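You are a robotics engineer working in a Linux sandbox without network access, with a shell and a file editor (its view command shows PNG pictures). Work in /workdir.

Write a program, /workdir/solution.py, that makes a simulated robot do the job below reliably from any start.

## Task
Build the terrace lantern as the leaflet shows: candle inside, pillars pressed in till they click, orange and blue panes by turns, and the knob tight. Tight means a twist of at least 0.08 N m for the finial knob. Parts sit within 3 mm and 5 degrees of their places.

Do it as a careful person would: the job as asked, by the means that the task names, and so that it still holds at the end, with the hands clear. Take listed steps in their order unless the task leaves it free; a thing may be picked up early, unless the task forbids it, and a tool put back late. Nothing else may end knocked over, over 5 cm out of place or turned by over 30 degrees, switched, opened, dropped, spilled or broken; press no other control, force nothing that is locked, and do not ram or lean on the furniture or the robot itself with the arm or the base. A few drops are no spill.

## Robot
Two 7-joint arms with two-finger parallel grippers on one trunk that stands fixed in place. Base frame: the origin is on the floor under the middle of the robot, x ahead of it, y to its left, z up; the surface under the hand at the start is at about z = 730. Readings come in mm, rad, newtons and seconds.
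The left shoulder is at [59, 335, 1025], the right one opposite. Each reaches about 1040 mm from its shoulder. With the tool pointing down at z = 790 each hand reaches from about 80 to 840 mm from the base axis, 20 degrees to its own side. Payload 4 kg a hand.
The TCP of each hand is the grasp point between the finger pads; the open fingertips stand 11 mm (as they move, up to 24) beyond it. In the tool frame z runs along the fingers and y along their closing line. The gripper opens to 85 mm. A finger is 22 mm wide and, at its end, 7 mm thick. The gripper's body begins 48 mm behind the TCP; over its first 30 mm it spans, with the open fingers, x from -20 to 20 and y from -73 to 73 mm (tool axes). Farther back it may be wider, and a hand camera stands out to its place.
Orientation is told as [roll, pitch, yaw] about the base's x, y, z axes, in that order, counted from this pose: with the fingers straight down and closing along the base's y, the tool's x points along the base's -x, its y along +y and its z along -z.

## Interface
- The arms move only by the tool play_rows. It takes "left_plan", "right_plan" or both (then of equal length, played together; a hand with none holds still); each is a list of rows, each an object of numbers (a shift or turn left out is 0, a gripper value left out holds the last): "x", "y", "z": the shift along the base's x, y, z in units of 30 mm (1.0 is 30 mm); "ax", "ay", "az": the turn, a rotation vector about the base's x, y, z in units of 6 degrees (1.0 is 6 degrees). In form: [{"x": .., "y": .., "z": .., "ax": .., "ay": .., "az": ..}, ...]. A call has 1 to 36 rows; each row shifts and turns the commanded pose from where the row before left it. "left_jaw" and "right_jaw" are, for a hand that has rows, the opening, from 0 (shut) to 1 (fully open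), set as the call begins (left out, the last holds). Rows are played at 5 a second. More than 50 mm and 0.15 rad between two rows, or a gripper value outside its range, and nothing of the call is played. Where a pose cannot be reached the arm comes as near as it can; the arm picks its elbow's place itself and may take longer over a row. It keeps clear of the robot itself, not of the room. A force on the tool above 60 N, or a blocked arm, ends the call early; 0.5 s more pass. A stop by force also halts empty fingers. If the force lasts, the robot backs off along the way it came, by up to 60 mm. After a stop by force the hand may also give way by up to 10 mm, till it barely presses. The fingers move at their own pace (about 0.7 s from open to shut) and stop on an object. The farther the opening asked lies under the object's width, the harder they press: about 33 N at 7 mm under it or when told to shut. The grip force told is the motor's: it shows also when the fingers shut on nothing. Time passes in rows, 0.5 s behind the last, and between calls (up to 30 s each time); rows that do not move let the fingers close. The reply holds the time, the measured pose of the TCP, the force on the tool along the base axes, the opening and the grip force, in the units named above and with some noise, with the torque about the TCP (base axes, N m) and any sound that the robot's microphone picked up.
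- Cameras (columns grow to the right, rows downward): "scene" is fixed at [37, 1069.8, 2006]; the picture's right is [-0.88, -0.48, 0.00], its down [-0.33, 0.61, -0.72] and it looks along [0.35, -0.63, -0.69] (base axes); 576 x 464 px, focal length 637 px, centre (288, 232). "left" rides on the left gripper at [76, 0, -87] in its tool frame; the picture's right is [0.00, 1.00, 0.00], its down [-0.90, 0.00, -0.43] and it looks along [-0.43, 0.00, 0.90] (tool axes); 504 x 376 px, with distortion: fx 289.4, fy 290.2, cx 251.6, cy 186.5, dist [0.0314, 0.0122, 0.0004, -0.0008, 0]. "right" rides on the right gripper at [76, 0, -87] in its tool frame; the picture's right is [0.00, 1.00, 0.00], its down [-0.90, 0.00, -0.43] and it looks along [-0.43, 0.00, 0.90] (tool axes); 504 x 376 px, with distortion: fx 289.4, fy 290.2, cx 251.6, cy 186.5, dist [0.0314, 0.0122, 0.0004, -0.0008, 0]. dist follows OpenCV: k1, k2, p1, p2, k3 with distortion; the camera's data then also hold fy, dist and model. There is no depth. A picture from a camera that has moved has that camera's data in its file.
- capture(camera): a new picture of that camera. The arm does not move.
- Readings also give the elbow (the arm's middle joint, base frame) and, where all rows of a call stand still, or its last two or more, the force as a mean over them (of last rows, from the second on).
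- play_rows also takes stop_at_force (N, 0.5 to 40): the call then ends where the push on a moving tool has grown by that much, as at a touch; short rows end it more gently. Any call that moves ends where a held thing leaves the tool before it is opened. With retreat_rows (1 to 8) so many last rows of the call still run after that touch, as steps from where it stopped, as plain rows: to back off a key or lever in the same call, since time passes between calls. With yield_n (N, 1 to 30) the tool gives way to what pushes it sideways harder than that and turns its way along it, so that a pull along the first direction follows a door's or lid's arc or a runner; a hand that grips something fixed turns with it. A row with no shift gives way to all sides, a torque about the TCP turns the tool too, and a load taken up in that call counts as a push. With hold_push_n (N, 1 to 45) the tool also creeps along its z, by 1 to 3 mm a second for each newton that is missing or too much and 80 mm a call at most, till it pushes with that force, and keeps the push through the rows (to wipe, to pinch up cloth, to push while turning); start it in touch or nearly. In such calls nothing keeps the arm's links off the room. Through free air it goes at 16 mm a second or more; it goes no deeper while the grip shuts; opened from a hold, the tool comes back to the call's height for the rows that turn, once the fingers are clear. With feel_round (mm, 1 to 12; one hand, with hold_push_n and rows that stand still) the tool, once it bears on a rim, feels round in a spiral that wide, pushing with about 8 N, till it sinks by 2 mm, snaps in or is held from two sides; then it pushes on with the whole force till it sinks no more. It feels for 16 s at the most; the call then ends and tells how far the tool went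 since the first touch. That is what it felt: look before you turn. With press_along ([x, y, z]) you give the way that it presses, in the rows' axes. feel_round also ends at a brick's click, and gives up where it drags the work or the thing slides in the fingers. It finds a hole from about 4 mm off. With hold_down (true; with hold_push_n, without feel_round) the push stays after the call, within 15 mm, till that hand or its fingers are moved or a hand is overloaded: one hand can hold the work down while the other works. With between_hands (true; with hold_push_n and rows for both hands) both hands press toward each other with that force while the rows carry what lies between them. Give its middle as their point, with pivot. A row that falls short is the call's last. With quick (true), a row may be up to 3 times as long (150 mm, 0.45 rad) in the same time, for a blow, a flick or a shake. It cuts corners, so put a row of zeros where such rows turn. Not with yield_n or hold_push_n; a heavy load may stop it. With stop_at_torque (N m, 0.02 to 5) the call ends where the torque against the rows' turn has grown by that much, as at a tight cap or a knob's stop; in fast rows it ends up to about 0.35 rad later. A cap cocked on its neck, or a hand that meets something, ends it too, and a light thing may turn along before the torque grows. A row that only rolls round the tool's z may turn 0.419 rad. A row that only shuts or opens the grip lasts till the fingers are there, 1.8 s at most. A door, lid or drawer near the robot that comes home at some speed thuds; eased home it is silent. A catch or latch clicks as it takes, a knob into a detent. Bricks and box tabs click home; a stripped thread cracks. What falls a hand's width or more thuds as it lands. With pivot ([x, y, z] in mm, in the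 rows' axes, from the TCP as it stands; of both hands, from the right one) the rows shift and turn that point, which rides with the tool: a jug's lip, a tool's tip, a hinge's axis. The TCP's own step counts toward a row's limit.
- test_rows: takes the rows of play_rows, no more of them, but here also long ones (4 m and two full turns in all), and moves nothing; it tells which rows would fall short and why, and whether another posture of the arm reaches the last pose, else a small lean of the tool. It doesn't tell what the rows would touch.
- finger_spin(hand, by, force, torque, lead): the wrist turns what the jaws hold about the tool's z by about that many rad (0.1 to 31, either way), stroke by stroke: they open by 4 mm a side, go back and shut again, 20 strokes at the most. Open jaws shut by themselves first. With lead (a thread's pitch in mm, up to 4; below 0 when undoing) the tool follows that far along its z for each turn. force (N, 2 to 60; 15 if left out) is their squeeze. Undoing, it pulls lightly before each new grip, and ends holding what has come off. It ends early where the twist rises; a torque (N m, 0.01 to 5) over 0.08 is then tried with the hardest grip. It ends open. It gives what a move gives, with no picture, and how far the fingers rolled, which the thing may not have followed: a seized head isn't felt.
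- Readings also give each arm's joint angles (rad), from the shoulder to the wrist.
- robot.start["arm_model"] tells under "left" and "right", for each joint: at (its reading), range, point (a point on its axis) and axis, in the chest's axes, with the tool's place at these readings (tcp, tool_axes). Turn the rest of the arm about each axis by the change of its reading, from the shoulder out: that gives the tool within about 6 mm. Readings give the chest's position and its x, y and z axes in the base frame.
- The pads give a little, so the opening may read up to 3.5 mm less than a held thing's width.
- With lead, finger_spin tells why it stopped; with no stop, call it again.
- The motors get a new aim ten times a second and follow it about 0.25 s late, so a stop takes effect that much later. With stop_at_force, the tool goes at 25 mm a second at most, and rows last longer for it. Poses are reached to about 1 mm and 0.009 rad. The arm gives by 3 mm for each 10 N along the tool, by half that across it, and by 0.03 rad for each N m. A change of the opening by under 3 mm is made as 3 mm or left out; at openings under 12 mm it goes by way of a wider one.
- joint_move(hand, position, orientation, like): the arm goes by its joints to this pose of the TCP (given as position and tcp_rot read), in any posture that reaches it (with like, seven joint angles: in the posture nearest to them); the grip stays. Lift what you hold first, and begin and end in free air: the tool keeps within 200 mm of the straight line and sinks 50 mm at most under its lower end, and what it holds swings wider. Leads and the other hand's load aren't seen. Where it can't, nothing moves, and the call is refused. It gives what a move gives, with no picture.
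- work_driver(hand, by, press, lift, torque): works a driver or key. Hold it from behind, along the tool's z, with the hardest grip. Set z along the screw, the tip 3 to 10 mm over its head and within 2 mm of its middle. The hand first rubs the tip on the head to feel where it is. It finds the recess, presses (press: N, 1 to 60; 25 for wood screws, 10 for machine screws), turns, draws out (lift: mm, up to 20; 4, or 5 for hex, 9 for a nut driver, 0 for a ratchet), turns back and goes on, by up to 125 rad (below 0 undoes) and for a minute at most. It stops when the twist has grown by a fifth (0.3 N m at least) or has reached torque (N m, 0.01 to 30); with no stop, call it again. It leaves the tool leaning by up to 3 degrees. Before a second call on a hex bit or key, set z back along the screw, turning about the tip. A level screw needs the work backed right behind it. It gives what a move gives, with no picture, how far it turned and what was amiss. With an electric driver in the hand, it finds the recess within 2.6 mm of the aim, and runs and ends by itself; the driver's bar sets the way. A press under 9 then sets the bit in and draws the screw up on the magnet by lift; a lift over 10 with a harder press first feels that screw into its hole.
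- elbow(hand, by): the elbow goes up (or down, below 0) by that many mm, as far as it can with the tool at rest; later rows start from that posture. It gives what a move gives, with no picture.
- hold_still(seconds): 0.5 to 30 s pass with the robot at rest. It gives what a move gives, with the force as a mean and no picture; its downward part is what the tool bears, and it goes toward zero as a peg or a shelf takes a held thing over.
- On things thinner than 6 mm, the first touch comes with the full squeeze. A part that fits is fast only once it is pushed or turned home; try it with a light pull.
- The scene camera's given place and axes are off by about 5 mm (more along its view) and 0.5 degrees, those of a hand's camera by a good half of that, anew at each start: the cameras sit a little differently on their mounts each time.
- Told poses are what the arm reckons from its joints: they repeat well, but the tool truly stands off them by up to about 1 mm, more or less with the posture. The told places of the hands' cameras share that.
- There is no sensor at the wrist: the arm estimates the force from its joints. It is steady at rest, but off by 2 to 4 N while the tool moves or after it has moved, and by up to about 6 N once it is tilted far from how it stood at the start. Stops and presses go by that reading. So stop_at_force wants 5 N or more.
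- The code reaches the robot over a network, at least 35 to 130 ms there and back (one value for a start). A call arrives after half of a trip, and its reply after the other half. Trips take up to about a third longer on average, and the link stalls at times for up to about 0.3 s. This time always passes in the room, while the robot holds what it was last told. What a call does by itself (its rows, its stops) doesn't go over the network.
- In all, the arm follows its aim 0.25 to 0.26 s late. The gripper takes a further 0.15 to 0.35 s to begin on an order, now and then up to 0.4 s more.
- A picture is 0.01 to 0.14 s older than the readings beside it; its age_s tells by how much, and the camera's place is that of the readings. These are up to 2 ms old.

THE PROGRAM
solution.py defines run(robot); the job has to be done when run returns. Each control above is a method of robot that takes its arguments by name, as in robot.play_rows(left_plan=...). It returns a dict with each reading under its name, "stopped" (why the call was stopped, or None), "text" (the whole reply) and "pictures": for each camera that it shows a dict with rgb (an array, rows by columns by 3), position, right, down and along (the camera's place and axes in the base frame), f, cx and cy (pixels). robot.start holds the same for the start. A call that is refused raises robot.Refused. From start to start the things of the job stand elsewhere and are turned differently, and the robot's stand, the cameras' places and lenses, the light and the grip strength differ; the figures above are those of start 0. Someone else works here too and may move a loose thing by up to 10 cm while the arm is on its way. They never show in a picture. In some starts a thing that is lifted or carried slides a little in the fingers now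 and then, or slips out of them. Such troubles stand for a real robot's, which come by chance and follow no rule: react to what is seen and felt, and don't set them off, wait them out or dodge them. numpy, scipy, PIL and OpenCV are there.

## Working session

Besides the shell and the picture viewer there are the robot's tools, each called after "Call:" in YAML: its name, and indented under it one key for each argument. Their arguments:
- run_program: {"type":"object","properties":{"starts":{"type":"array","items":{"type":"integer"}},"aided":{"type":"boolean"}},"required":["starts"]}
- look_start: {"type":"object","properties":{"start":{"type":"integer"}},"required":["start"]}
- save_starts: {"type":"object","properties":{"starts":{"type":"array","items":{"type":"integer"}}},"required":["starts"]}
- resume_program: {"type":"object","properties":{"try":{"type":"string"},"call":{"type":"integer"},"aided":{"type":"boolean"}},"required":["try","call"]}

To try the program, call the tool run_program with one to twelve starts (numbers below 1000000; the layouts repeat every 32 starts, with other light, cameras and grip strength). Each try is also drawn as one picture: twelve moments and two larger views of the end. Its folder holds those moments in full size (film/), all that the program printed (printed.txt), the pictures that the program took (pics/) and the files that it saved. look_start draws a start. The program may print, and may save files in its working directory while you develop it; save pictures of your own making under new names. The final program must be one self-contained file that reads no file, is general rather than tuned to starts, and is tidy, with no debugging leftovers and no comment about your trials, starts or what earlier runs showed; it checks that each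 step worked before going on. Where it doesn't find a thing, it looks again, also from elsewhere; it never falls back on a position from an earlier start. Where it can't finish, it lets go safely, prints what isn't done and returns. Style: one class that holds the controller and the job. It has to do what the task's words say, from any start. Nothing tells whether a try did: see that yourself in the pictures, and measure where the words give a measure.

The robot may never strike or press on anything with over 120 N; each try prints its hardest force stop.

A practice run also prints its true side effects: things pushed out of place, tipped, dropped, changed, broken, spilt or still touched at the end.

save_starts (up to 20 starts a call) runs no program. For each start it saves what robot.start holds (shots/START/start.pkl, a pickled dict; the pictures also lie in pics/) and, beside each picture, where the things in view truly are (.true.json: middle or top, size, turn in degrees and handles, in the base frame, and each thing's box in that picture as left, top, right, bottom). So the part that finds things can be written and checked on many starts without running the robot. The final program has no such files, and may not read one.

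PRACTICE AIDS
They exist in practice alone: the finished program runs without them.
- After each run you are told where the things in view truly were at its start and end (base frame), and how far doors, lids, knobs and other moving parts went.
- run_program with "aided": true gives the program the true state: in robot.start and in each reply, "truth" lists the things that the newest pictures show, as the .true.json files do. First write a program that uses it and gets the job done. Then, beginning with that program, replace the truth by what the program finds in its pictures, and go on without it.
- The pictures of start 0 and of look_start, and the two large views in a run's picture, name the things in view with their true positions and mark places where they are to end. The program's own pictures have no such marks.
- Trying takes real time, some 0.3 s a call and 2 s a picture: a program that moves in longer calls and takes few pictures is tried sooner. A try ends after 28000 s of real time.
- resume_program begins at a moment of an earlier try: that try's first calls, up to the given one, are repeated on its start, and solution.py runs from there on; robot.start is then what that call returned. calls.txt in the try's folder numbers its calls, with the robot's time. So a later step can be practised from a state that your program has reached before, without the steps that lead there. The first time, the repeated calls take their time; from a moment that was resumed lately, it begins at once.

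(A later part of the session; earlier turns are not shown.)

```bash
cd /workdir/runs; for s in 100 109; do echo == $s; sed -n '/roof [lr]/,$p' 018_start$s/log.txt | cut -c1-230 | head -24; done; echo == 20; sed -n '/roof [lr]/,$p' 018_start20/log.txt | cut -c1-200
```

```text
== 100
471 roof r15/20>15/20 #44 d[0.4 0.5] s1.00 q-0.1,0.0,0.7,0.2 held[-0.3  0.5] gap28.1/36N true[([-0.3, -0.1, -0.4], 0)] end[0.4 0.3 0.1] q-0.0,0.1,0.8,-0.2
501 ~cowl r5/40>35/6 #46 d[-1.4 -0.2] s1.00 q1.0,0.5,-0.6,-1.2 held[ 2.5 -1.9] gap42.9/35N true[([-2.3, -0.9, -0.4], 3)] end[ 0.2 -0.2  2.6] q-0.2,0.2,0.9,0.3
532 cowl r20/12>15/12 #48 d[-1.1 -0.7] s1.00 q-0.2,0.1,0.8,0.0 held[-1.1  0.4] gap44.1/36N under[-0.   0.1] true[([-0.7, -0.7, 0.4], 0)] end[ 0.4 -0.6  0.5] q-0.1,0.1,1.2,-0.2
551   flip q-0.7,-0.0,0.6,0.9 q0.6,-1.2,1.0,-1.5
562   flip q0.6,-1.2,1.0,-1.6 q-0.9,0.2,0.6,0.7
562 knob r76/50>-120/-40 #51 d[-1.7  0.4] s1.00 q-1.0,0.0,0.3,1.4 held[-0.2  0.2] gap23.5/36N under[0.6 0.6] true[] end[-0.2 -0.2 -1.5] q0.6,-1.2,1.0,-1.5
573   stroke True yaw -37 z955.4 [-2.9, -0.4, 1.2] [-0.29, -0.54, -0.04] 23.5 q-0.1,0.3,1.4,-1.2
583   stroke False yaw -5 z956.0 [0.9, -0.3, 0.2] [0.09, -0.13, 0.0] 23.5 q-0.5,0.6,1.2,-0.8
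594   stroke False yaw 9 z956.4 [-0.5, 0.9, 0.0] [-0.05, -0.26, 0.1] 23.5 q-0.8,0.8,1.3,-0.6
608   stroke True yaw -37 z956.4 [-1.0, -1.0, 4.5] [-0.02, 0.1, 0.16] 23.5 q-0.6,0.7,1.5,-1.4
619   stroke True yaw -37 z955.9 [-3.1, -1.3, 2.1] [0.0, -0.28, 0.15] 23.5 q-0.6,0.8,1.5,-1.4
630   stroke True yaw -37 z956.0 [-2.7, -0.6, 5.2] [-0.22, -0.22, 0.2] 23.5 q-0.7,0.8,1.5,-1.4
641   stroke False yaw -23 z955.9 [-0.2, -1.6, -0.3] [0.23, -0.27, 0.11] 23.5 q-0.7,0.8,1.4,-1.2
650   stroke False yaw 64 z956.6 [-0.9, -0.9, 1.0] [0.29, -0.17, 0.27] 23.5 q-1.2,0.9,1.4,0.4
657 END cpu 18
== 109
626 roof r21/20>30/20 #54 d[-0.1  1.4] s1.00 q-0.4,0.3,0.9,0.1 held[-0.4 -0.2] gap28.1/22N true[([0.6, -0.1, 0.0], 0)] end[0.1 0.2 0.1] q-0.4,0.4,1.1,-0.1
656 cowl l-15/20>-15/20 #56 d[-1.3  1.4] s1.00 q0.2,-0.3,0.7,0.2 held[-0.2  0.4] gap42.4/21N under[-0.1  0.7] true[([1.2, -0.6, 0.4], 0)] end[0.2 0.2 0. ] q0.3,-0.3,1.0,-0.0
675   flip q-0.8,0.1,0.7,0.8 q0.5,-1.1,1.0,-1.7
697     ! l [737.4  51.5 958.4] ['the left tool went since the first touch: [1.1, -0.9, -0.6]']
703   flip q0.4,-1.1,1.0,-1.7 q-0.9,0.2,0.7,0.7
709 TROUBLE knob l-30/50>120/-40 #59 d[-1.1  1.1] s0.98 q-0.1,-0.2,-0.6,0.2 held[-0.3  0.3] gap23.6/21N under[0.4 1.1] true[([1.8, -1.4, -3.4], 0)] RIM[-0.1 -0.3  2.7] felt:False the knob does not go into its seat
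713   SEEK knob [615.89174568 -18.30344583 757.        ]
715   FOUND [670.  69. 757.] y162 t90 s0.90
715   MOVED knob ['#63 d[0. 0.] s0.98']
740 TROUBLE knob l-18/45>180/-45 #64 d[-0.5  1.4] s0.87 q0.1,-0.1,-0.4,-0.0 held[-0.   0.4] gap23.6/22N the cowl does not show on the lantern
765 TROUBLE knob l-19/45>180/-45 #66 d[0.2 0.1] s0.88 q0.1,-0.1,-0.4,-0.0 held[0.  0.2] gap23.6/22N the cowl does not show on the lantern
788 TROUBLE knob l-18/45>180/-45 #68 d[0.6 0.9] s0.87 q0.1,-0.1,-0.4,-0.0 held[ 0.1 -0.2] gap23.6/22N the cowl does not show on the lantern
815 TROUBLE knob l-17/45>180/-45 #70 d[0.2 0.5] s0.88 q0.1,-0.2,-0.4,0.0 held[-0.7  0.6] gap23.6/22N the cowl does not show on the lantern
842 TROUBLE knob l-16/45>180/-45 #72 d[0.1 0.2] s0.86 q0.1,-0.2,-0.4,0.0 held[-0.6 -0.1] gap23.6/22N the cowl does not show on the lantern
848 END cpu 22
== 20
526 roof r29/35>15/35 #47 d[-0.9  0.2] s0.98 q-0.6,0.6,0.7,0.1 held[-0.8  0.4] gap28.1/40N true[([-0.5, -0.8, -0.3], 0)] end[0.4 1.  0.1] q-0.4,0.7,0.8,-0.6
561 ~cowl l0/55>45/13 #49 d[-1.8 -1.2] s1.00 q-0.4,2.4,1.2,-2.9 held[ 3.9 -0.2] gap42.2/38N true[([0.1, -0.0, 1.4], 5)] end[-0.2 -0.5  1.8] q-0.6,0.9,1.1,-1.7
587 cowl l0/25>-15/25 #51 d[ 0.2 -0.9] s1.00 q-0.7,1.2,0.8,-1.3 held[-0.9  0.9] gap43.9/39N under[0.3 0.1] true[([-1.1, -0.0, -0.1], 0)] end[ 0.3 -0.2  0.6] q-0.9,1.0,1.1,-0.5
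610   flip q0.2,2.3,-0.8,-2.0 q-0.5,3.1,-0.6,0.7
623   flip q-0.1,2.7,-0.7,0.9 q0.9,1.8,-1.1,-1.9
623 knob l-30/50>135/-40 #54 d[ 0.9 -0.7] s0.97 q-0.9,2.6,0.7,-2.0 held[0.5 0. ] gap23.8/40N under[ 0.6 -0.4] true[] end[-0.2  0.2 -1.3] q-0.2,2.7,-0.6,1.0
626     ! l [789.4  90.1 996.8] ['left hand out of reach, approached as far as the arm can: row 9 (row 9: joint 7 at its end (1 is at the should']
626     ! l [789.4  90.2 997.1] ['left hand out of reach, approached as far as the arm can: row 1 (row 1: joint 7 at its end (1 is at the should']
627     ! l [789.4  90.2 997.1] ['left hand out of reach, approached as far as the arm can: row 1 (row 1: joint 7 at its end (1 is at the should']
628     ! l [789.4  90.2 997. ] ['left hand out of reach, approached as far as the arm can: row 1 (row 1: joint 7 at its end (1 is at the should']
628   UNWIND q1.8,1.6,-1.4,-3.1
629     ! l [ 789.4   90.5 1002.8] ['left hand out of reach, approached as far as the arm can: row 1 (row 1: joint 7 at its end (1 is at the should']
643   -> q1.6,-0.4,0.9,-0.3 37.3
654   stroke True yaw -63 z954.3 [1.7, 0.3, 4.5] [-0.05, 0.18, -0.07] 23.8 q0.5,-0.9,1.3,1.2
664   stroke True yaw -63 z954.6 [-0.8, 0.4, 2.7] [-0.05, 0.1, 0.13] 23.8 q0.6,-1.0,1.3,1.2
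674   stroke True yaw -63 z955.3 [0.7, 0.8, 3.8] [0.15, 0.06, 0.07] 23.8 q0.6,-1.0,1.3,1.2
684   stroke True yaw -63 z955.1 [2.0, 1.3, 2.6] [-0.04, 0.35, -0.08] 23.8 q0.7,-1.1,1.4,1.2
694   stroke True yaw -63 z955.7 [2.2, 0.3, 5.0] [0.22, 0.38, -0.07] 23.8 q0.7,-1.1,1.4,1.2
704   stroke False yaw -5 z956.1 [-2.7, -0.8, 1.4] [0.17, -0.13, 0.12] 23.8 q1.0,-0.9,1.0,0.2
715   stroke True yaw -63 z956.1 [0.9, -0.7, 4.3] [0.21, 0.17, 0.01] 23.8 q0.7,-1.0,1.3,1.2
725   stroke True yaw -63 z955.4 [0.4, 1.4, 4.8] [0.02, 0.25, -0.06] 23.8 q0.7,-1.1,1.4,1.2
736   stroke True yaw -63 z955.0 [4.0, -1.5, 2.9] [0.32, 0.39, 0.04] 23.8 q0.7,-1.1,1.4,1.2
745   stroke True yaw -63 z955.4 [0.9, 0.7, 5.9] [0.2, 0.12, 0.01] 23.8 q0.6,-1.0,1.3,1.2
756   stroke True yaw -63 z955.4 [1.1, 0.4, 4.2] [0.41, 0.51, 0.12] 23.8 q0.7,-1.1,1.4,1.2
766   stroke True yaw -63 z955.3 [-1.8, 2.3, 5.5] [0.12, 0.06, 0.13] 23.8 q0.7,-1.1,1.4,1.2
776   stroke True yaw -64 z955.2 [-0.1, 0.7, 3.9] [0.28, 0.26, -0.03] 23.8 q0.7,-1.1,1.4,1.2
787   stroke True yaw -63 z955.2 [-0.4, 1.9, 5.0] [-0.05, 0.22, -0.05] 23.8 q0.7,-1.1,1.4,1.2
796   stroke True yaw -64 z955.4 [0.2, 2.2, 4.7] [0.01, 0.06, 0.02] 23.8 q0.7,-1.0,1.4,1.2
806   stroke True yaw -64 z955.8 [1.7, 0.3, 3.5] [0.17, 0.09, 0.13] 23.8 q0.7,-1.0,1.3,1.2
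816   stroke True yaw -64 z955.6 [1.7, 1.4, 4.5] [0.16, 0.2, -0.05] 23.8 q0.7,-1.1,1.4,1.2
826   stroke True yaw -64 z955.6 [0.4, 1.4, 4.1] [0.1, 0.2, -0.03] 23.8 q0.6,-1.0,1.3,1.2
836   stroke True yaw -63 z955.4 [2.4, 1.0, 4.9] [0.31, 0.35, -0.03] 23.8 q0.6,-1.0,1.3,1.2
847   stroke False yaw -42 z955.6 [2.3, -0.5, 0.7] [0.22, 0.12, -0.01] 23.8 q0.8,-1.0,1.1,1.0
859   stroke True yaw -63 z956.0 [1.4, -1.3, 4.4] [0.22, 0.25, 0.03] 24.1 q0.7,-1.1,1.4,1.2
869   stroke True yaw -63 z955.7 [-0.5, 1.0, 2.5] [0.17, -0.07, 0.11] 24.1 q0.6,-1.0,1.3,1.2
878   stroke False yaw -13 z955.4 [1.4, -0.7, 2.0] [0.08, 0.22, 0.04] 24.1 q1.0,-1.0,1.0,0.4
890   stroke True yaw -63 z955.1 [3.1, -0.5, 5.0] [0.32, 0.25, -0.23] 23.8 q0.7,-1.1,1.3,1.2
901   stroke True yaw -63 z955.6 [0.9, -1.3, 3.3] [0.22, -0.04, 0.0] 23.8 q0.7,-1.1,1.4,1.2
912   stroke True yaw -63 z955.1 [1.8, 0.2, 3.8] [0.3, 0.13, 0.01] 23.8 q0.6,-1.0,1.3,1.2
922   stroke False yaw -24 z955.3 [1.0, 0.7, 2.1] [0.27, 0.11, 0.09] 23.8 q0.9,-1.0,1.0,0.6
929   stroke False yaw 23 z955.8 [0.6, -1.5, -0.2] [0.29, -0.01, 0.11] 24.1 q1.3,-0.9,1.2,-0.5
936 END cpu 21
```

```bash
cd /workdir/dev && wc -l q*.py log.py && cat q0.py
```

```text
  160 q0.py
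  129 q1.py
  229 q2.py
  120 q3.py
  306 q4.py
   70 log.py
 1014 total
"""Builds the terrace lantern in the leaflet's order: cup, candle, pillars, panes, roof, cowl, knob.

Lengths are in mm, angles in degrees, places in the robot's base frame.
"""
from collections import namedtuple
from itertools import product
from types import SimpleNamespace

import cv2
import numpy as np
from scipy.ndimage import map_coordinates
from scipy.optimize import least_squares
from scipy.spatial import ConvexHull, cKDTree
from scipy.spatial.transform import Rotation

HANDS = ("left", "right")
X, Y, UP = np.eye(3)
STILL = np.zeros(6)
BOARD = 745.0                           # height of the work board's top
RING, APOTHEM, RIM = 58.0, 50.2, 765.0  # the base: radius of its sockets and of its slots, height of their rim
UPPER_ARM, FOREARM, WRIST, REACH = 421.0, 314.0, 309.5, 722.0
CAMERA, GAZE = np.array([76.0, 0.0, -87.0]), np.array([-0.43, 0.0, 0.903])  # the hand camera in the tool frame


def turn(axis, degrees):
    return Rotation.from_rotvec(np.radians(degrees) * axis).as_matrix()


def heading(degrees):
    return np.array([np.cos(np.radians(degrees)), np.sin(np.radians(degrees)), 0.0])


def bearing(vector):
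    return np.degrees(np.arctan2(vector[1], vector[0]))


def wrap(degrees, period=360):
    return (degrees + period / 2) % period - period / 2


def at(point, z):
    return np.array([point[0], point[1], z], float)


def apart(one, other):
    return np.hypot(one[0] - other[0], one[1] - other[1])


def frame(yaw, tilt):
    """Axes whose z is tilted towards `yaw` and whose y is level."""
    ahead, (cos, sin, _) = heading(yaw), heading(tilt)
    return np.array([cos * ahead - sin * UP, heading(yaw + 90), sin * ahead + cos * UP]).T


def tool(yaw, lean):
    """Tool axes with the camera towards `yaw` and the fingers leaning that way."""
    return frame(yaw, -lean) * [1, -1, -1]


def rings(*levels, sides=24):
    """Corners of a convex body made of (radius, height) rings round the z axis."""
    return np.array([radius * heading(360 * (k + 0.5) / sides) + z * UP for radius, z in levels for k in range(sides)])


def slab(x, y, z):
    return np.array(list(product((-x, x), (-y, y), (-z, z))), float)


PILLAR, PANE = rings((4.4, -34), (4.8, 51.5), sides=12), slab(1.5, 23, 42) + 10 * UP

# The racks: the kinds of part that they hold, the seats of these, and their wooden frames.
RACKS = {
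    "pillar rack": (["pillar"], [x * X + y * Y for x in (-30, 30) for y in (-60, 0, 60)],
                    [slab(12, 85, 10) + x * X - 44.5 * UP for x in (-30, 30)]),
    "pane rack": (["orange pane", "blue pane"], [x * X for x in range(-95, 96, 38)], [slab(118, 33, 12) - 40 * UP]),
}

# The kit: colour, convex pieces about the middle, period of the turn about z (0 if round), and the ways
# in which a part may rest, as (height of the middle, tilt): on the board, or propped on the board's edge.
KIT = {
    "base": ("dark", [rings((69, -10), (69, -6), (63, 10), sides=6)], 60, [(755, 0)]),
    "pillar rack": ("brass", [PILLAR + seat for seat in RACKS["pillar rack"][1]], 180, [(799.5, 0)]),
    "pane rack": ("glass", [PANE + seat for seat in RACKS["pane rack"][1]], 180, [(797, 0)]),
    "cup": ("brass", [rings((20, -11), (20, 11))], 0, [(756, 0), (751, 38)]),
    "candle": ("wax", [rings((15, -25), (15, 25))], 0, [(770, 0)]),
    "pillar": ("brass", [PILLAR], 0, [(799.5, 0)]),
    "orange pane": ("orange", [PANE], 180, [(797, 0)]),
    "blue pane": ("blue", [PANE], 180, [(797, 0)]),
    "roof": ("dark", [rings((69.3, -41), (69.3, -32.5), (16, 2), sides=6), rings((14, 2), (14, 22.5)),
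                      rings((3, 22.5), (3, 41), sides=8)], 60, [(786, 0)]),
    "cowl": ("copper", [rings((22, -4.5), (22, -1), (6.5, 4.5))], 0, [(749.5, 0), (746, 35)]),
    "knob": ("brass", [rings((7, -6.2), (12, -2.2), (12, 8.2), (3, 16.2)), rings((6.8, -16.2), (6.8, -6.2))], 0,
             [(757, 90)]),
}

# A grip: the part's width, the opening before it, the gripped point's height over the part's middle and its
# distance from the pad's two lowest edges, the best lean, the hand's yaws about the part (None if free), how
# far the fingertips may feel on for the board, and how far above its seat the part is let go.
Grip = namedtuple("Grip", "width opening height inset lean yaws feel drop", defaults=(None, 0, 0))
PANE_GRIPS = [Grip(3, 22, 39, 10, 28, (90, 270)), Grip(46, 60, 50.5, 5.5, 25, (0, 180), drop=12)]
GRIPS = {
    "cup": [Grip(39, 58, 4.5, 7, 20)],
    "candle": [Grip(30, 50, 13, 8, 20)],
    "pillar": [Grip(9.6, 30, 30, 10, 20)],
    "orange pane": PANE_GRIPS,
    "blue pane": PANE_GRIPS,
    "roof": [Grip(28, 48, 15, 7.5, 20)],
    "cowl": [Grip(43.5, 52, 2.6, 6, 12, feel=4)],
    "knob": [Grip(23.6, 42, 3, 8, 50)],
}

# A seat: height of the seated part's middle, and how much higher the part stands when it rests on the seat's rim.
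SEATS = {"cup": (760, 3.5), "candle": (778, 18), "pillar": (804, 12), "orange pane": (801, 16), "blue pane": (801, 16),
         "roof": (888, 8.5), "cowl": (915, 16.5), "knob": (943.3, 3)}


def model(kind, place, yaw=0.0, rest=0):
    """A part of the kit in one of its ways of resting; a tilted one leans its top towards `yaw`."""
    colour, pieces, period, rests = KIT[kind]
    height, tilt = rests[rest]
    slack = np.array([30, 30, 0, 40 * bool(period or tilt), 7 * (0 < tilt < 90)])
    return SimpleNamespace(kind=kind, colour=colour, pieces=pieces, period=period, place=at(place, height), yaw=yaw,
                           tilt=tilt, slack=slack, rim=0.0, score=0.0)


def seated(kind, place, yaw=0.0):
    """A part as it stands in the lantern."""
    height, rim = SEATS[kind]
    part = model(kind, place, yaw)
    return altered(part, place=at(place, height), tilt=0, rim=rim, slack=np.array([30, 30, 0, 40 * bool(part.period), 0]))


def altered(part, **changes):
    return SimpleNamespace(**{**vars(part), **changes})


def placed(part, points):
    return part.place + points @ frame(part.yaw, part.tilt).T


class Trouble(Exception):
    """A step that did not work."""


class Lantern:
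    def __init__(self, robot):
        self.robot = robot
        self.state = robot.start
        self.hand = "left"
        self.aims = {hand: self.pose(hand) for hand in HANDS}
        arms = self.state["arm_model"]
        self.shoulders = {hand: np.add(self.state["chest position"], arms[hand]["point"][1]) for hand in HANDS}
        self.roll_signs = {hand: np.sign(np.dot(arms[hand]["axis"][6], arms[hand]["tool_axes"][2])) for hand in HANDS}
        self.mounts = {hand: np.zeros(6) for hand in HANDS}
        self.postures = {}  # each arm's joint angles as it faces the base
        self.bases = {}     # the base, as each hand finds it
        self.wood = {}      # the board's colour, as each camera shows it
        self.loose = []     # parts still to be fitted
        self.fixed = []     # the base, the racks and the parts fitted
        self.clicked = False
```

```bash
cd /workdir/dev && cat q1.py
```

```text
    # ------------------------------------------------------------------ moving

    def pose(self, hand=None):
        hand = hand or self.hand
        axes = Rotation.from_euler("xyz", self.state[hand + "_tcp_rot"]).as_matrix() * [-1, 1, -1]
        return np.array(self.state[hand + "_position"], float), axes

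    @property
    def aim(self):
        return self.aims[self.hand]

    @property
    def gap(self):
        return self.state[self.hand + "_finger_gap"]

    def play(self, steps, opening=None, touching=False, **options):
        """Plays steps (shift, rotation vector in rad) and keeps track of the commanded pose. True if all of them ran."""
        if opening is not None:
            options[self.hand + "_jaw"] = float(np.clip(opening / 85, 0, 1))
        for first in range(0, len(steps), 36):
            chunk = np.array(steps[first:first + 36])
            rows = np.c_[chunk[:, :3] / 30, np.degrees(chunk[:, 3:]) / 6].tolist()
            plan = [dict(zip(("x", "y", "z", "ax", "ay", "az"), row)) for row in rows]
            self.state = self.robot.play_rows(**{self.hand + "_plan": plan}, **options)
            self.clicked |= "heard: snap" in self.state["text"]
            place, axes = self.aim
            for step in chunk:
                place, axes = place + step[:3], Rotation.from_rotvec(step[3:]).as_matrix() @ axes
            now, now_axes = self.aims[self.hand] = self.pose()
            if self.state["stopped"] or "out of reach" in self.state["text"] or "feel_round" in options:
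                return False
            if not touching:
                share = 0.2 if np.linalg.norm(now - place) < 1.8 else 1.0
                error = Rotation.from_matrix(now_axes @ axes.T).as_rotvec()
                place, axes = place + share * (now - place), Rotation.from_rotvec(share * error).as_matrix() @ axes
            self.aims[self.hand] = place, axes
        return True

    @staticmethod
    def steps(start, end, stride=40.0):
        shift = end[0] - start[0]
        angle = Rotation.from_matrix(end[1] @ start[1].T).as_rotvec()
        count = int(max(1, np.ceil(np.linalg.norm(shift) / stride), np.ceil(np.linalg.norm(angle) / 0.13)))
        return [np.r_[shift, angle] / count] * count

    def go(self, place, axes=None, stride=40.0, **options):
        return self.play(self.steps(self.aim, (place, self.aim[1] if axes is None else axes), stride), **options)

    def move(self, *poses, stride=40.0, **options):
        """Goes through free air by way of these poses, and makes sure that the hand has come to the last one."""
        legs = zip((self.aim,) + poses, poses)
        self.play([step for start, end in legs for step in self.steps(start, end, stride)] + [STILL], **options)
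        for _ in range(3):
            place, axes = self.pose()
            if np.linalg.norm(place - poses[-1][0]) < 2.5 and np.abs(axes - poses[-1][1]).max() < 0.03:
                return
            self.go(*poses[-1], stride=20)
        raise Trouble("the hand does not get to its place")

    def rise(self, height, stride=40.0, **options):
        place = self.aim[0]
        if place[2] < height - 1:
            self.go(at(place, height), stride=stride, **options)

    def travel(self, place, axes, hang=28.0, **options):
        """Goes to a pose over the top of everything, with a load that hangs so far under the TCP."""
        height = self.ceiling(hang)
        (here, facing), over = self.aim, (at(place, max(place[2], height)), axes)
        try:
            self.move(*[(at(here, height), facing)] * int(here[2] < height - 1), over, **options)
        except Trouble:
            self.unwind(axes, hang)
            self.move(over, **options)
        if place[2] < height:
            self.move((place, axes), **options)

    def unwind(self, axes, hang):
        """Takes the hand to free air and turns the arm's joints back to their plain posture there."""
        place = at(self.shoulders[self.hand] * [0, 0.8, 0] + 540 * X, self.ceiling(hang) + 70)
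        self.rise(place[2] - 60, stride=25)
        self.go(place, stride=25)
        angles = Rotation.from_matrix(axes * [-1, 1, -1]).as_euler("xyz")
        try:
            self.state = self.robot.joint_move(hand=self.hand, position=place.tolist(), orientation=angles.tolist(),
                                               like=self.postures[self.hand])
        except self.robot.Refused as refusal:
            raise Trouble("the arm cannot be turned back") from refusal
        self.aims[self.hand] = self.pose()

    def lower(self, height, force=5.0, stride=4.0):
        """Feels its way down to a height. True if it touches something first."""
        return not self.go(at(self.aim[0], height), stride=stride, stop_at_force=force)

    def grasp(self, opening):
        self.play([STILL], opening, touching=True)

    def roll(self, degrees):
        count = int(np.ceil(abs(degrees) / 23))
        self.play([np.r_[0, 0, 0, self.aim[1][:, 2] * np.radians(degrees / count)]] * count + [STILL])

    def flip(self):
        """Rolls the hand by half a turn, the way on which the last joint has room."""
        self.roll(-180 * self.roll_signs[self.hand] * (np.sign(self.state[self.hand + "_joint angles"][6]) or 1))

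    def swing(self, centre, degrees, stride, **options):
        """Turns the hand about the upright line through a point."""
        count = int(np.ceil(abs(degrees) / stride))
        path = [centre + turn(UP, angle) @ (self.aim[0] - centre) for angle in np.linspace(0, degrees, count + 1)]
        return self.play([np.r_[step, np.radians(degrees / count) * UP] for step in np.diff(path, axis=0)], **options)

    def park(self):
        self.rise(self.ceiling(40))
        self.go(np.array([430, 400 if self.hand == "left" else -400, 1010]), tool(0, 15), opening=85)

    def use(self, hand):
        if hand != self.hand:
            self.park()
            self.hand = hand

    def face(self, target, spot):
        """Brings the hand to where a target stands at `spot` in the tool frame, as upright as it can reach."""
        yaw = bearing(target - self.shoulders[self.hand])
        for lean in range(25, 62, 3):
            axes = tool(yaw, lean)
            place = target - axes @ spot
            if np.linalg.norm(self.arm(self.hand, place, axes)) < REACH - 7:
                break
        self.travel(place, axes, opening=85)
```

```bash
cd /workdir/dev && cat q2.py
```

```text
    # ------------------------------------------------------------------ seeing

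    @staticmethod
    def body(opening):
        """The hand as balls (x, y, z, radius) in the tool frame."""
        tip, side = Lantern.fingertip(opening), opening / 2
        finger = [(x, side + 4, tip - z, 5.5) for x in (-6, 6) for z in (5.5, 13, 21)]
        finger += [(0, side + 8, tip - 32, 13), (0, side + 12, tip - 46, 16), (0, 40 + opening / 7, -60, 22), (0, 18, -72, 26)]
        balls = finger + [(x, -y, z, r) for x, y, z, r in finger]
        balls += [(0, 0, z, 43) for z in range(-105, -320, -35)]
        return np.array(balls + [(82, 0, -100, 30), (55, 25, -155, 30), (55, -25, -155, 30)], float)

    @staticmethod
    def fingertip(opening):
        """How far the fingertips stand beyond the TCP."""
        return np.interp(opening, [0, 24, 40, 46, 60, 85], [24, 23.6, 22.2, 21.3, 18.6, 11])

    def see(self):
        return self.develop(self.hand, self.robot.capture(camera=self.hand)["pictures"][self.hand], self.pose(), self.gap)

    def develop(self, hand, shot, pose, opening):
        """Turns a picture into maps of the kit's colours, which are judged against the board's wood."""
        lens = np.array([[shot["f"], 0, shot["cx"]], [0, shot.get("fy", shot["f"]), shot["cy"]], [0, 0, 1]])
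        bend = np.array(shot.get("dist", np.zeros(5)), float)
        rgb = cv2.GaussianBlur(cv2.undistort(shot["rgb"].astype(np.float32), lens, bend), (0, 0), 0.6)
        free = cv2.undistort(np.ones(rgb.shape[:2], np.float32), lens, bend)
        red, green, blue = (rgb[::3, ::3] + 1).reshape(-1, 3).T
        woody = (red > 1.08 * green) & (red < 1.5 * green) & (blue > 0.5 * green) & (blue < 0.88 * green) & (green > 80)
        if woody.mean() > 0.08 or hand not in self.wood:
            sample = np.c_[red, green, blue][woody] if woody.any() else np.array([[185, 150, 105]])
            self.wood[hand] = np.median(sample[sample[:, 1] >= np.percentile(sample[:, 1], 30)], axis=0)
        logs = np.log((rgb + 3) / (self.wood[hand] + 2)).astype(np.float32)
        light = logs[..., 1]
        warm, cool = logs[..., 0] - light, logs[..., 2] - light
        hue = warm + 0.12 * cool

        def ramp(value, low, high):
            return np.clip((value - low) / (high - low), 0, 1)

        maps = {
            "brass": ramp(cool, -0.08, -0.4) * ramp(hue, 0.23, 0.16),
            "orange": ramp(cool, 0, -0.15) * ramp(hue, 0.06, 0.16) * ramp(light, -1.3, -1),
            "copper": ramp(hue, 0.08, 0.3) * ramp(cool, -0.75, -0.5),
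            "blue": np.maximum(ramp(cool, 0.3, 0.6), 0.7 * ramp(cool, 0.08, 0.25) * ramp(warm, -0.36, -0.26) * ramp(light, -1, -0.8)),
            "wax": ramp(cool, 0.04, 0.17) * ramp(warm, -0.36, -0.26) * ramp(light, -0.6, -0.35),
            "dark": ramp(np.exp(logs[..., 0]), 0.7, 0.4) * ramp(cool, -0.25, -0.1) * ramp(cool, 0.55, 0.4),
            "light": np.exp(light),
        }
        maps["glass"] = np.maximum(maps["orange"], maps["blue"])
        left, _, right = np.linalg.svd(np.c_[shot["right"], shot["down"], shot["along"]])
        view = SimpleNamespace(hand=hand, lens=lens, axes=left @ right, place=np.array(shot["position"], float), maps=maps)
        sphere = np.vstack([rings((1, 0), sides=12) @ turn(axis, 90) for axis in np.eye(3)])
        for *centre, radius in self.body(opening)[:20]:
            pixels = self.project(self.projection(view), pose[0] + (centre + (radius + 2.5) * sphere) @ pose[1].T)
            cv2.fillConvexPoly(free, cv2.convexHull(pixels.astype(np.int32)), 0)
        view.free = (free > 0.99).astype(np.float32)
        return view

    def projection(self, view, mount=None):
        mount = self.mounts[view.hand] if mount is None else mount
        axes = view.axes @ Rotation.from_rotvec(mount[3:]).as_matrix()
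        return view.lens @ axes.T @ np.c_[np.eye(3), -(view.place + view.axes @ mount[:3])]

    @staticmethod
    def project(matrix, points):
        seen = points @ matrix[:, :3].T + matrix[:, 3]
        return seen[..., :2] / np.maximum(seen[..., 2:], 1.0)

    @staticmethod
    def sample(image, pixels):
        return map_coordinates(image, [pixels[..., 1], pixels[..., 0]], order=1, mode="constant")

    def outline(self, matrix, pieces, spacing):
        """Points of convex pieces that lie on their common silhouette, with its outward normals in the picture."""
        flats = [self.project(matrix, piece).astype(np.float32) for piece in pieces]
        orders = [cv2.convexHull(flat, returnPoints=False)[:, 0] for flat in flats]
        points, normals = [], []
        for piece, flat, order in zip(pieces, flats, orders):
            loop = np.r_[order, order[0]]
            sides = np.diff(flat[loop], axis=0)
            ends = np.r_[0, np.cumsum(np.linalg.norm(sides, axis=1) + 1e-6)]
            marks = np.linspace(0, ends[-1], int(np.clip(ends[-1] / spacing, 16, 160)), endpoint=False) + 0.01
            side = np.minimum(np.searchsorted(ends, marks) - 1, len(sides) - 1)
            length = np.diff(ends)[side, None]
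            share = (marks - ends[side])[:, None] / length
            mine = piece[loop[side]] * (1 - share) + piece[loop[side + 1]] * share
            outward = sides[side] @ np.array([[0, -1], [1, 0]]) / length
            keep = np.ones(len(mine), bool)
            for other, other_order in zip(flats, orders):
                if other is not flat:
                    probes = (self.project(matrix, mine) + 2 * outward).tolist()
                    keep &= [cv2.pointPolygonTest(other[other_order], probe, False) < 0 for probe in probes]
            points.append(mine[keep])
            normals.append(outward[keep])
        return np.vstack(points), np.vstack(normals)

    def edges(self, view, part, span):
        """Where the part's colour ends near its expected outline: points, normals, offsets in pixels, strengths."""
        matrix = self.projection(view)
        points, normals = self.outline(matrix, [placed(part, piece) for piece in part.pieces], 2.5)
        offsets = np.arange(-span - 2, span + 2.1, 0.5)
        pixels = self.project(matrix, points)[:, None] + offsets[:, None] * normals[:, None]
        profile = self.sample(view.maps[part.colour], pixels)
        total = np.cumsum(np.c_[np.zeros(len(profile)), profile], axis=1)
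        drop = (total[:, 4:-5] - total[:, :-9] - total[:, 9:] + total[:, 5:-4]) / 4
        best = np.argmax(drop * (1 - 0.5 * (offsets[4:-4] / span) ** 2), axis=1)
        window = np.maximum(drop, 0) ** 4 * (np.abs(np.arange(drop.shape[1]) - best[:, None]) <= 3) + 1e-12
        seen = self.sample(view.free, pixels).min(axis=1) > 0.99
        strength = np.clip(drop[np.arange(len(drop)), best], 0, 1)
        return SimpleNamespace(matrix=matrix, points=points[seen], normals=normals[seen], share=seen.mean(),
                               offset=(window @ offsets[4:-4] / window.sum(axis=1))[seen], strength=strength[seen])

    def fit(self, guess, views, spans=(12, 8, 5, 3, 2.5)):
        """Moves a part till its outline lies on its colour's edges. Its score tells how much of the outline does."""
        part, moved, swell = altered(guess), np.zeros(5), 0.0
        prior = (np.r_[part.slack, 0.3] + 1e-6) ** -2.0
        for span in spans:
            rows, offsets, weights = [], [], []
            for view in views:
                edge = self.edges(view, part, span)
                pixels, arms = self.project(edge.matrix, edge.points), np.radians(edge.points - part.place)
                ways = X, Y, UP, np.cross(UP, arms), np.cross(heading(part.yaw + 90), arms)
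                shifts = [(self.project(edge.matrix, edge.points + 1e-3 * way) - pixels) * 1e3 for way in ways]
                rows.append(np.c_[np.sum(shifts * edge.normals[None], axis=2).T, np.ones(len(arms))])
                offsets.append(edge.offset)
                weights.append(edge.strength ** 2)
            rows, offsets, weights = np.vstack(rows), np.concatenate(offsets), np.concatenate(weights)
            misfit = offsets - swell
            for width in (span / 2, span / 4, 0.4 + span / 10):
                weighted = rows.T * weights / (1 + (misfit / width) ** 2)
                step = np.linalg.solve(weighted @ rows + np.diag(prior), weighted @ offsets - prior * np.r_[moved, 0])
                misfit = offsets - rows @ step
            moved, swell = moved + step[:5] * (part.slack > 0), step[5]
            part.place, part.yaw, part.tilt = guess.place + moved[:3], guess.yaw + moved[3], guess.tilt + moved[4]
        scores = []
        for view in views:
            edge = self.edges(view, part, 2.5)
            hits = np.minimum(edge.strength / 0.35, 1) * (np.abs(edge.offset - np.clip(swell, -1, 1)) < 1.3)
            scores += [hits.mean()] if edge.share > 0.4 else []
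        part.score = np.mean(sorted(scores)[-2:]) if scores else 0.0
        return part

    def search(self, kind, views, taken=()):
        """The places at which a kind of part shows in these views, best first, but for those inside parts taken."""
        colour, pieces, period, rests = KIT[kind]
        corner, cell, size = np.array([440.0, -480.0]), 3.0, (190, 350)
        layers = [(np.dstack([view.maps[colour] * view.free, view.free]), self.projection(view)) for view in views]
        probes = np.vstack([piece.mean(0) + share * (piece - piece.mean(0))[np.linspace(0, len(piece) - 1, count, dtype=int)]
                            for piece in pieces for share, count in ((0.75, 4 + 8 // len(pieces)), (0.3, 2))])
        width = np.ptp(np.vstack(pieces)[:, 1])
        found = []
        for rest, (_, tilt) in enumerate(rests):
            yaws = [180] if 0 < tilt < 90 else range(0, 360, 30) if tilt else range(0, period or 1, 10)
            covers = []
            for yaw in yaws:
                total = np.zeros((*size[::-1], 2), np.float32)
                for point, (layer, matrix) in product(placed(model(kind, corner, yaw, rest), probes), layers):
                    grid = np.c_[np.r_[cell * X, 0], np.r_[cell * Y, 0], np.r_[point, 1]]
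                    total += cv2.warpPerspective(layer, matrix @ grid, size, flags=cv2.INTER_LINEAR | cv2.WARP_INVERSE_MAP)
                cover = total[..., 0] / (total[..., 1] + len(probes) / 4)
                covers.append(cv2.GaussianBlur(cover, (0, 0), 0.8) - cv2.GaussianBlur(cover, (0, 0), 0.7 * width / cell))
            cover, best_yaw = np.max(covers, axis=0), np.argmax(covers, axis=0)
            for _ in range(10 if width < 50 else 4):
                _, peak, _, (column, row) = cv2.minMaxLoc(cover)
                cv2.circle(cover, (column, row), int(max(18, 0.6 * width) / cell), 0, -1)
                for yaw in yaws[best_yaw[row, column]] + np.array([0, 180] if tilt == 90 else [0]):
                    if peak > 0.1:
                        found.append(self.fit(model(kind, corner + cell * np.array([column, row]), yaw, rest), views))
        return self.ranked(part for part in found if all(apart(part.place, other.place) > 20 for other in taken))

    @staticmethod
    def ranked(parts):
        """The believable ones of some fits, best first."""
        believable = (part for part in parts if part.score > 0.55 and not (part.slack[4] and part.tilt < 15))
        return sorted(believable, key=lambda part: -part.score)

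    def unpack(self, rack, views):
        """The parts that stand in a rack."""
        kinds, seats, _ = RACKS[rack.kind]

        def shows(part):
            top = placed(part, part.pieces[0][part.pieces[0][:, 2] > 0] * [0, 0.5, 1])
            return sum(self.sample(view.maps[part.colour] * view.free, self.project(self.projection(view), top)).sum() for view in views)

        return [self.fit(max((model(kind, placed(rack, seat), rack.yaw) for kind in kinds), key=shows), views, (3,)) for seat in seats]

    @staticmethod
    def sockets(base):
        return np.array([at(base.place + RING * heading(base.yaw + 30 + 60 * k), RIM) for k in range(6)])

    def spot_sockets(self, view, base, span):
        """Pixels of the base's six sockets, each a dark hole in a lighter ring, and how plainly they show."""
        matrix, light = self.projection(view), view.maps["light"]
        circle = rings((1, 0))
        floor = np.median(self.sample(light, self.project(matrix, at(base.place, 749) + 32 * circle)))
        light = np.minimum(light / (floor + 1e-3), 1.3)
        pixels, plainness = [], []
        for socket in self.sockets(base):
            best = self.project(matrix, socket)
            ring, *hole = (self.project(matrix, socket + radius * circle) - best for radius in (4.9, 3.0, 1.5))
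            for stride, count in ((0.5, 2 * span), (0.1, 5)):
                tries = best + stride * np.mgrid[-count:count + 1, -count:count + 1].reshape(2, -1, 1).transpose(1, 2, 0)
                contrast = self.sample(light, tries + ring).mean(1) - self.sample(light, tries + np.vstack(hole)).mean(1)
                best = tries[contrast.argmax(), 0]
            pixels.append(best)
            plainness.append(contrast.max() * (self.sample(view.free, best + ring).min() > 0.99))
        return np.array(pixels), np.array(plainness)

    def calibrate(self, base, views):
        """Finds how the camera sits on its hand, and where the base stands, from the sockets in several views."""
        def moved(change):
            return altered(base, place=base.place + at(change, 0), yaw=base.yaw + change[2])

        def misfit(unknown):
            sockets = self.sockets(moved(unknown[6:]))
            errors = [(self.project(self.projection(view, unknown[:6]), sockets) - pixels) * (plain[:, None] > 0.12)
                      for view, (pixels, plain) in zip(views, spots)]
            return np.r_[np.ravel(errors), unknown[:6] / [6, 6, 12, 0.02, 0.02, 0.02]]

        unknown = np.r_[self.mounts[self.hand], 0, 0, 0]
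        for _ in range(2):
            spots = [self.spot_sockets(view, self.fit(base, [view]), 3) for view in views]
            result = least_squares(misfit, unknown, loss="soft_l1", x_scale="jac")
            unknown = result.x
            self.mounts[self.hand] = unknown[:6]
        if np.median(np.abs(result.fun)) > 0.8:
            raise Trouble("the base's sockets do not show plainly")
        return moved(unknown[6:])
```

```bash
cd /workdir/dev && cat q3.py
```

```text
    # ------------------------------------------------------------------ planning

    def ceiling(self, hang, scene=None):
        """The height at which the TCP carries a load over everything."""
        tops = [placed(part, np.vstack(part.pieces))[:, 2].max() for part in scene or self.loose + self.fixed]
        return max(tops, default=860) + 10 + hang

    @staticmethod
    def obstacles(parts):
        """Points on the surfaces of parts; the base is open in its middle."""
        mixes = np.array([(i, j, 16 - i - j) for i in range(17) for j in range(17 - i)]) / 16
        clouds = []
        for part in parts:
            points = np.vstack([(mixes @ piece[ConvexHull(piece).simplices]).reshape(-1, 3) for piece in part.pieces])
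            points = points[np.unique(np.round(points / 3), axis=0, return_index=True)[1]]
            clouds.append(placed(part, points[np.hypot(*points[:, :2].T) > 47] if part.kind == "base" else points))
        return cKDTree(np.vstack(clouds))

    def arm(self, hand, place, axes):
        """From the shoulder to the wrist."""
        return place - WRIST * axes[:, 2] - self.shoulders[hand]

    def strain(self, hand, place, yaw, lean, height, balls, obstacles):
        """How awkward a pose is, with the way up from it to a height; infinite if the hand cannot take it."""
        axes = tool(yaw, lean)
        arm = self.arm(hand, place, axes)
        spans = np.linalg.norm([arm, arm + (height - place[2]) * UP], axis=1)
        twist = abs(wrap(yaw - bearing(arm)))
        if spans.min() < 290 or spans.max() > REACH or twist > (160 if lean < -25 else 125) or (lean < -25 and twist < 100):
            return np.inf
        centres = place + balls[:, :3] @ axes.T
        floor = np.where(balls[:, 3] > 14, centres[:, 2] - BOARD, np.inf)
        room = np.min(np.minimum(obstacles.query(centres, distance_upper_bound=60)[0], floor) - balls[:, 3])
        if room < 1:
            return np.inf
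        droop = np.degrees(np.arccos((FOREARM ** 2 + spans[0] ** 2 - UPPER_ARM ** 2) / (2 * FOREARM * spans[0])))
        forearm = frame(bearing(arm), droop - np.degrees(np.arcsin(arm[2] / spans[0])))[:, 0]
        bend = np.degrees(np.arccos(np.clip(forearm @ axes[:, 2], -1, 1)))
        return (0.3 * max(spans.max() - 695, 0) + 0.5 * max(22 - bend, 0) + 2 * max(8 - room, 0)
                + 0.05 * (abs(twist - 135) if lean < -25 else twist))

    def plan(self, parts, goal, scene):
        """The easiest way to bring one of the parts to a goal with one hand and grip, or None."""
        best = SimpleNamespace(cost=np.inf)
        for part in parts:
            if goal.rim and 0 < part.tilt < 90:
                continue
            obstacles = self.obstacles([other for other in scene if other is not part])
            for hand, grip in product(HANDS, GRIPS[part.kind]):
                balls = self.body(grip.opening)
                held = np.array([grip.inset - 11, 0, self.fingertip(grip.width) - grip.inset])
                hang = max(28, np.abs(np.vstack(part.pieces)[:, 2]).max() + grip.height + np.linalg.norm(held))
                height, known = self.ceiling(hang, scene), {}

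                def strain(thing, yaw, lean):
                    key = id(thing), round(wrap(yaw)), round(lean)
                    if key not in known:
                        place = placed(thing, grip.height * UP) - tool(yaw, lean) @ held + grip.drop * bool(thing.rim) * UP
                        known[key] = self.strain(hand, place, yaw, lean, height, balls, obstacles)
                    return known[key]

                sides = grip.yaws or ((0, 180) if part.tilt else range(0, 360, 15))
                for side, lean in product(sides, (0, 6, 12, 16, 20, 25, 30, 35, 40, 45, 50, 55)):
                    first = strain(part, part.yaw + side, lean) + 4 * (hand != self.hand) + 25 * bool(grip.drop)
                    last_lean = lean + (part.tilt - goal.tilt) * heading(side)[0]
                    if first == np.inf or not (-4 < last_lean < 51 or -46 < last_lean < -34):
                        continue
                    first += 0.5 * abs(lean - grip.lean if goal.rim else last_lean - 8)
                    for spin in range(0, 360, 360 if goal.tilt else goal.period or 15):
                        last_yaw = goal.yaw + side + spin
                        cost = first + 0.03 * abs(wrap(last_yaw - part.yaw - side, 180))
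                        if cost < best.cost and cost + strain(goal, last_yaw, last_lean) < best.cost:
                            best = SimpleNamespace(cost=cost + strain(goal, last_yaw, last_lean), hand=hand, part=part, goal=goal,
                                                   grip=grip, held=held, hang=hang, side=side, lean=lean, last=(last_yaw, last_lean))
        return best if best.cost < np.inf else None

    def stopover(self, part, goal, now, then):
        """A plan that lays a part on a free place of the board from which it can then be brought to its goal, or None."""
        then = [other for other in then if other is not part]
        obstacles = self.obstacles([other for other in now if other is not part] + then)
        middle = self.bases["left"].place
        spots = [at(middle + [x, y, 0], BOARD + 10) for x in range(-125, 61, 15) for y in range(-165, 286, 15)]
        rooms = obstacles.query(spots)[0] - np.ptp(np.vstack(part.pieces)[:, 0]) / 2
        merit = np.minimum(rooms, 30) - 0.03 * np.array([apart(spot, part.place) + spot[0] for spot in spots])
        tried = []
        for index in np.argsort(-merit):
            if rooms[index] < 12 or len(tried) == 8 or any(apart(spots[index], spot) < 40 for spot in tried):
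                continue
            tried.append(spots[index])
            yaws = range(90, 271, 30) if model(part.kind, middle).tilt else [part.yaw]
            onward = [self.plan([model(part.kind, spots[index], yaw)], goal, then) for yaw in yaws]
            for way in sorted(filter(None, onward), key=lambda way: way.cost):
                plan = self.plan([part], way.part, now)
                if plan:
                    return plan
        return None

    def next_move(self, goal):
        """A plan that brings a part to its goal, or else a step nearer to it."""
        scene, parts = self.loose + self.fixed, [part for part in self.loose if part.kind == goal.kind]
        plan = self.plan(parts[-3:], goal, scene) or self.stopover(parts[0], goal, scene, scene)
        if not plan:
            raise Trouble(f"there is no clear way to bring the {goal.kind}")
        return plan

    def early_move(self, goal, before):
        """A plan that fetches a part from where the parts to be fitted before it would bar the way, or None."""
        part = next(part for part in self.loose if part.kind == goal.kind)
        then = [other for other in self.loose if all(other.kind != step.kind for step in before)] + self.fixed + before
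        plan = self.plan([part], goal, then) or self.stopover(part, goal, then, then)
        return None if plan and plan.cost < 18 else self.stopover(part, goal, self.loose + self.fixed, then)

    def stroke(self, knob):
        """Hand, lean and first and last yaw of the longest stroke with which the knob can be turned."""
        for half, lean, hand in product((60, 45, 30), range(15, 41, 5), sorted(HANDS, key=lambda hand: hand != self.hand)):
            middle = bearing(knob.place - self.shoulders[hand])
            if np.linalg.norm(self.arm(hand, knob.place + 45 * UP, tool(middle + half, lean))) < REACH - 5 and lean <= 85 - half:
                return hand, lean, middle + half, middle - half
        raise Trouble("the knob is out of reach")
```

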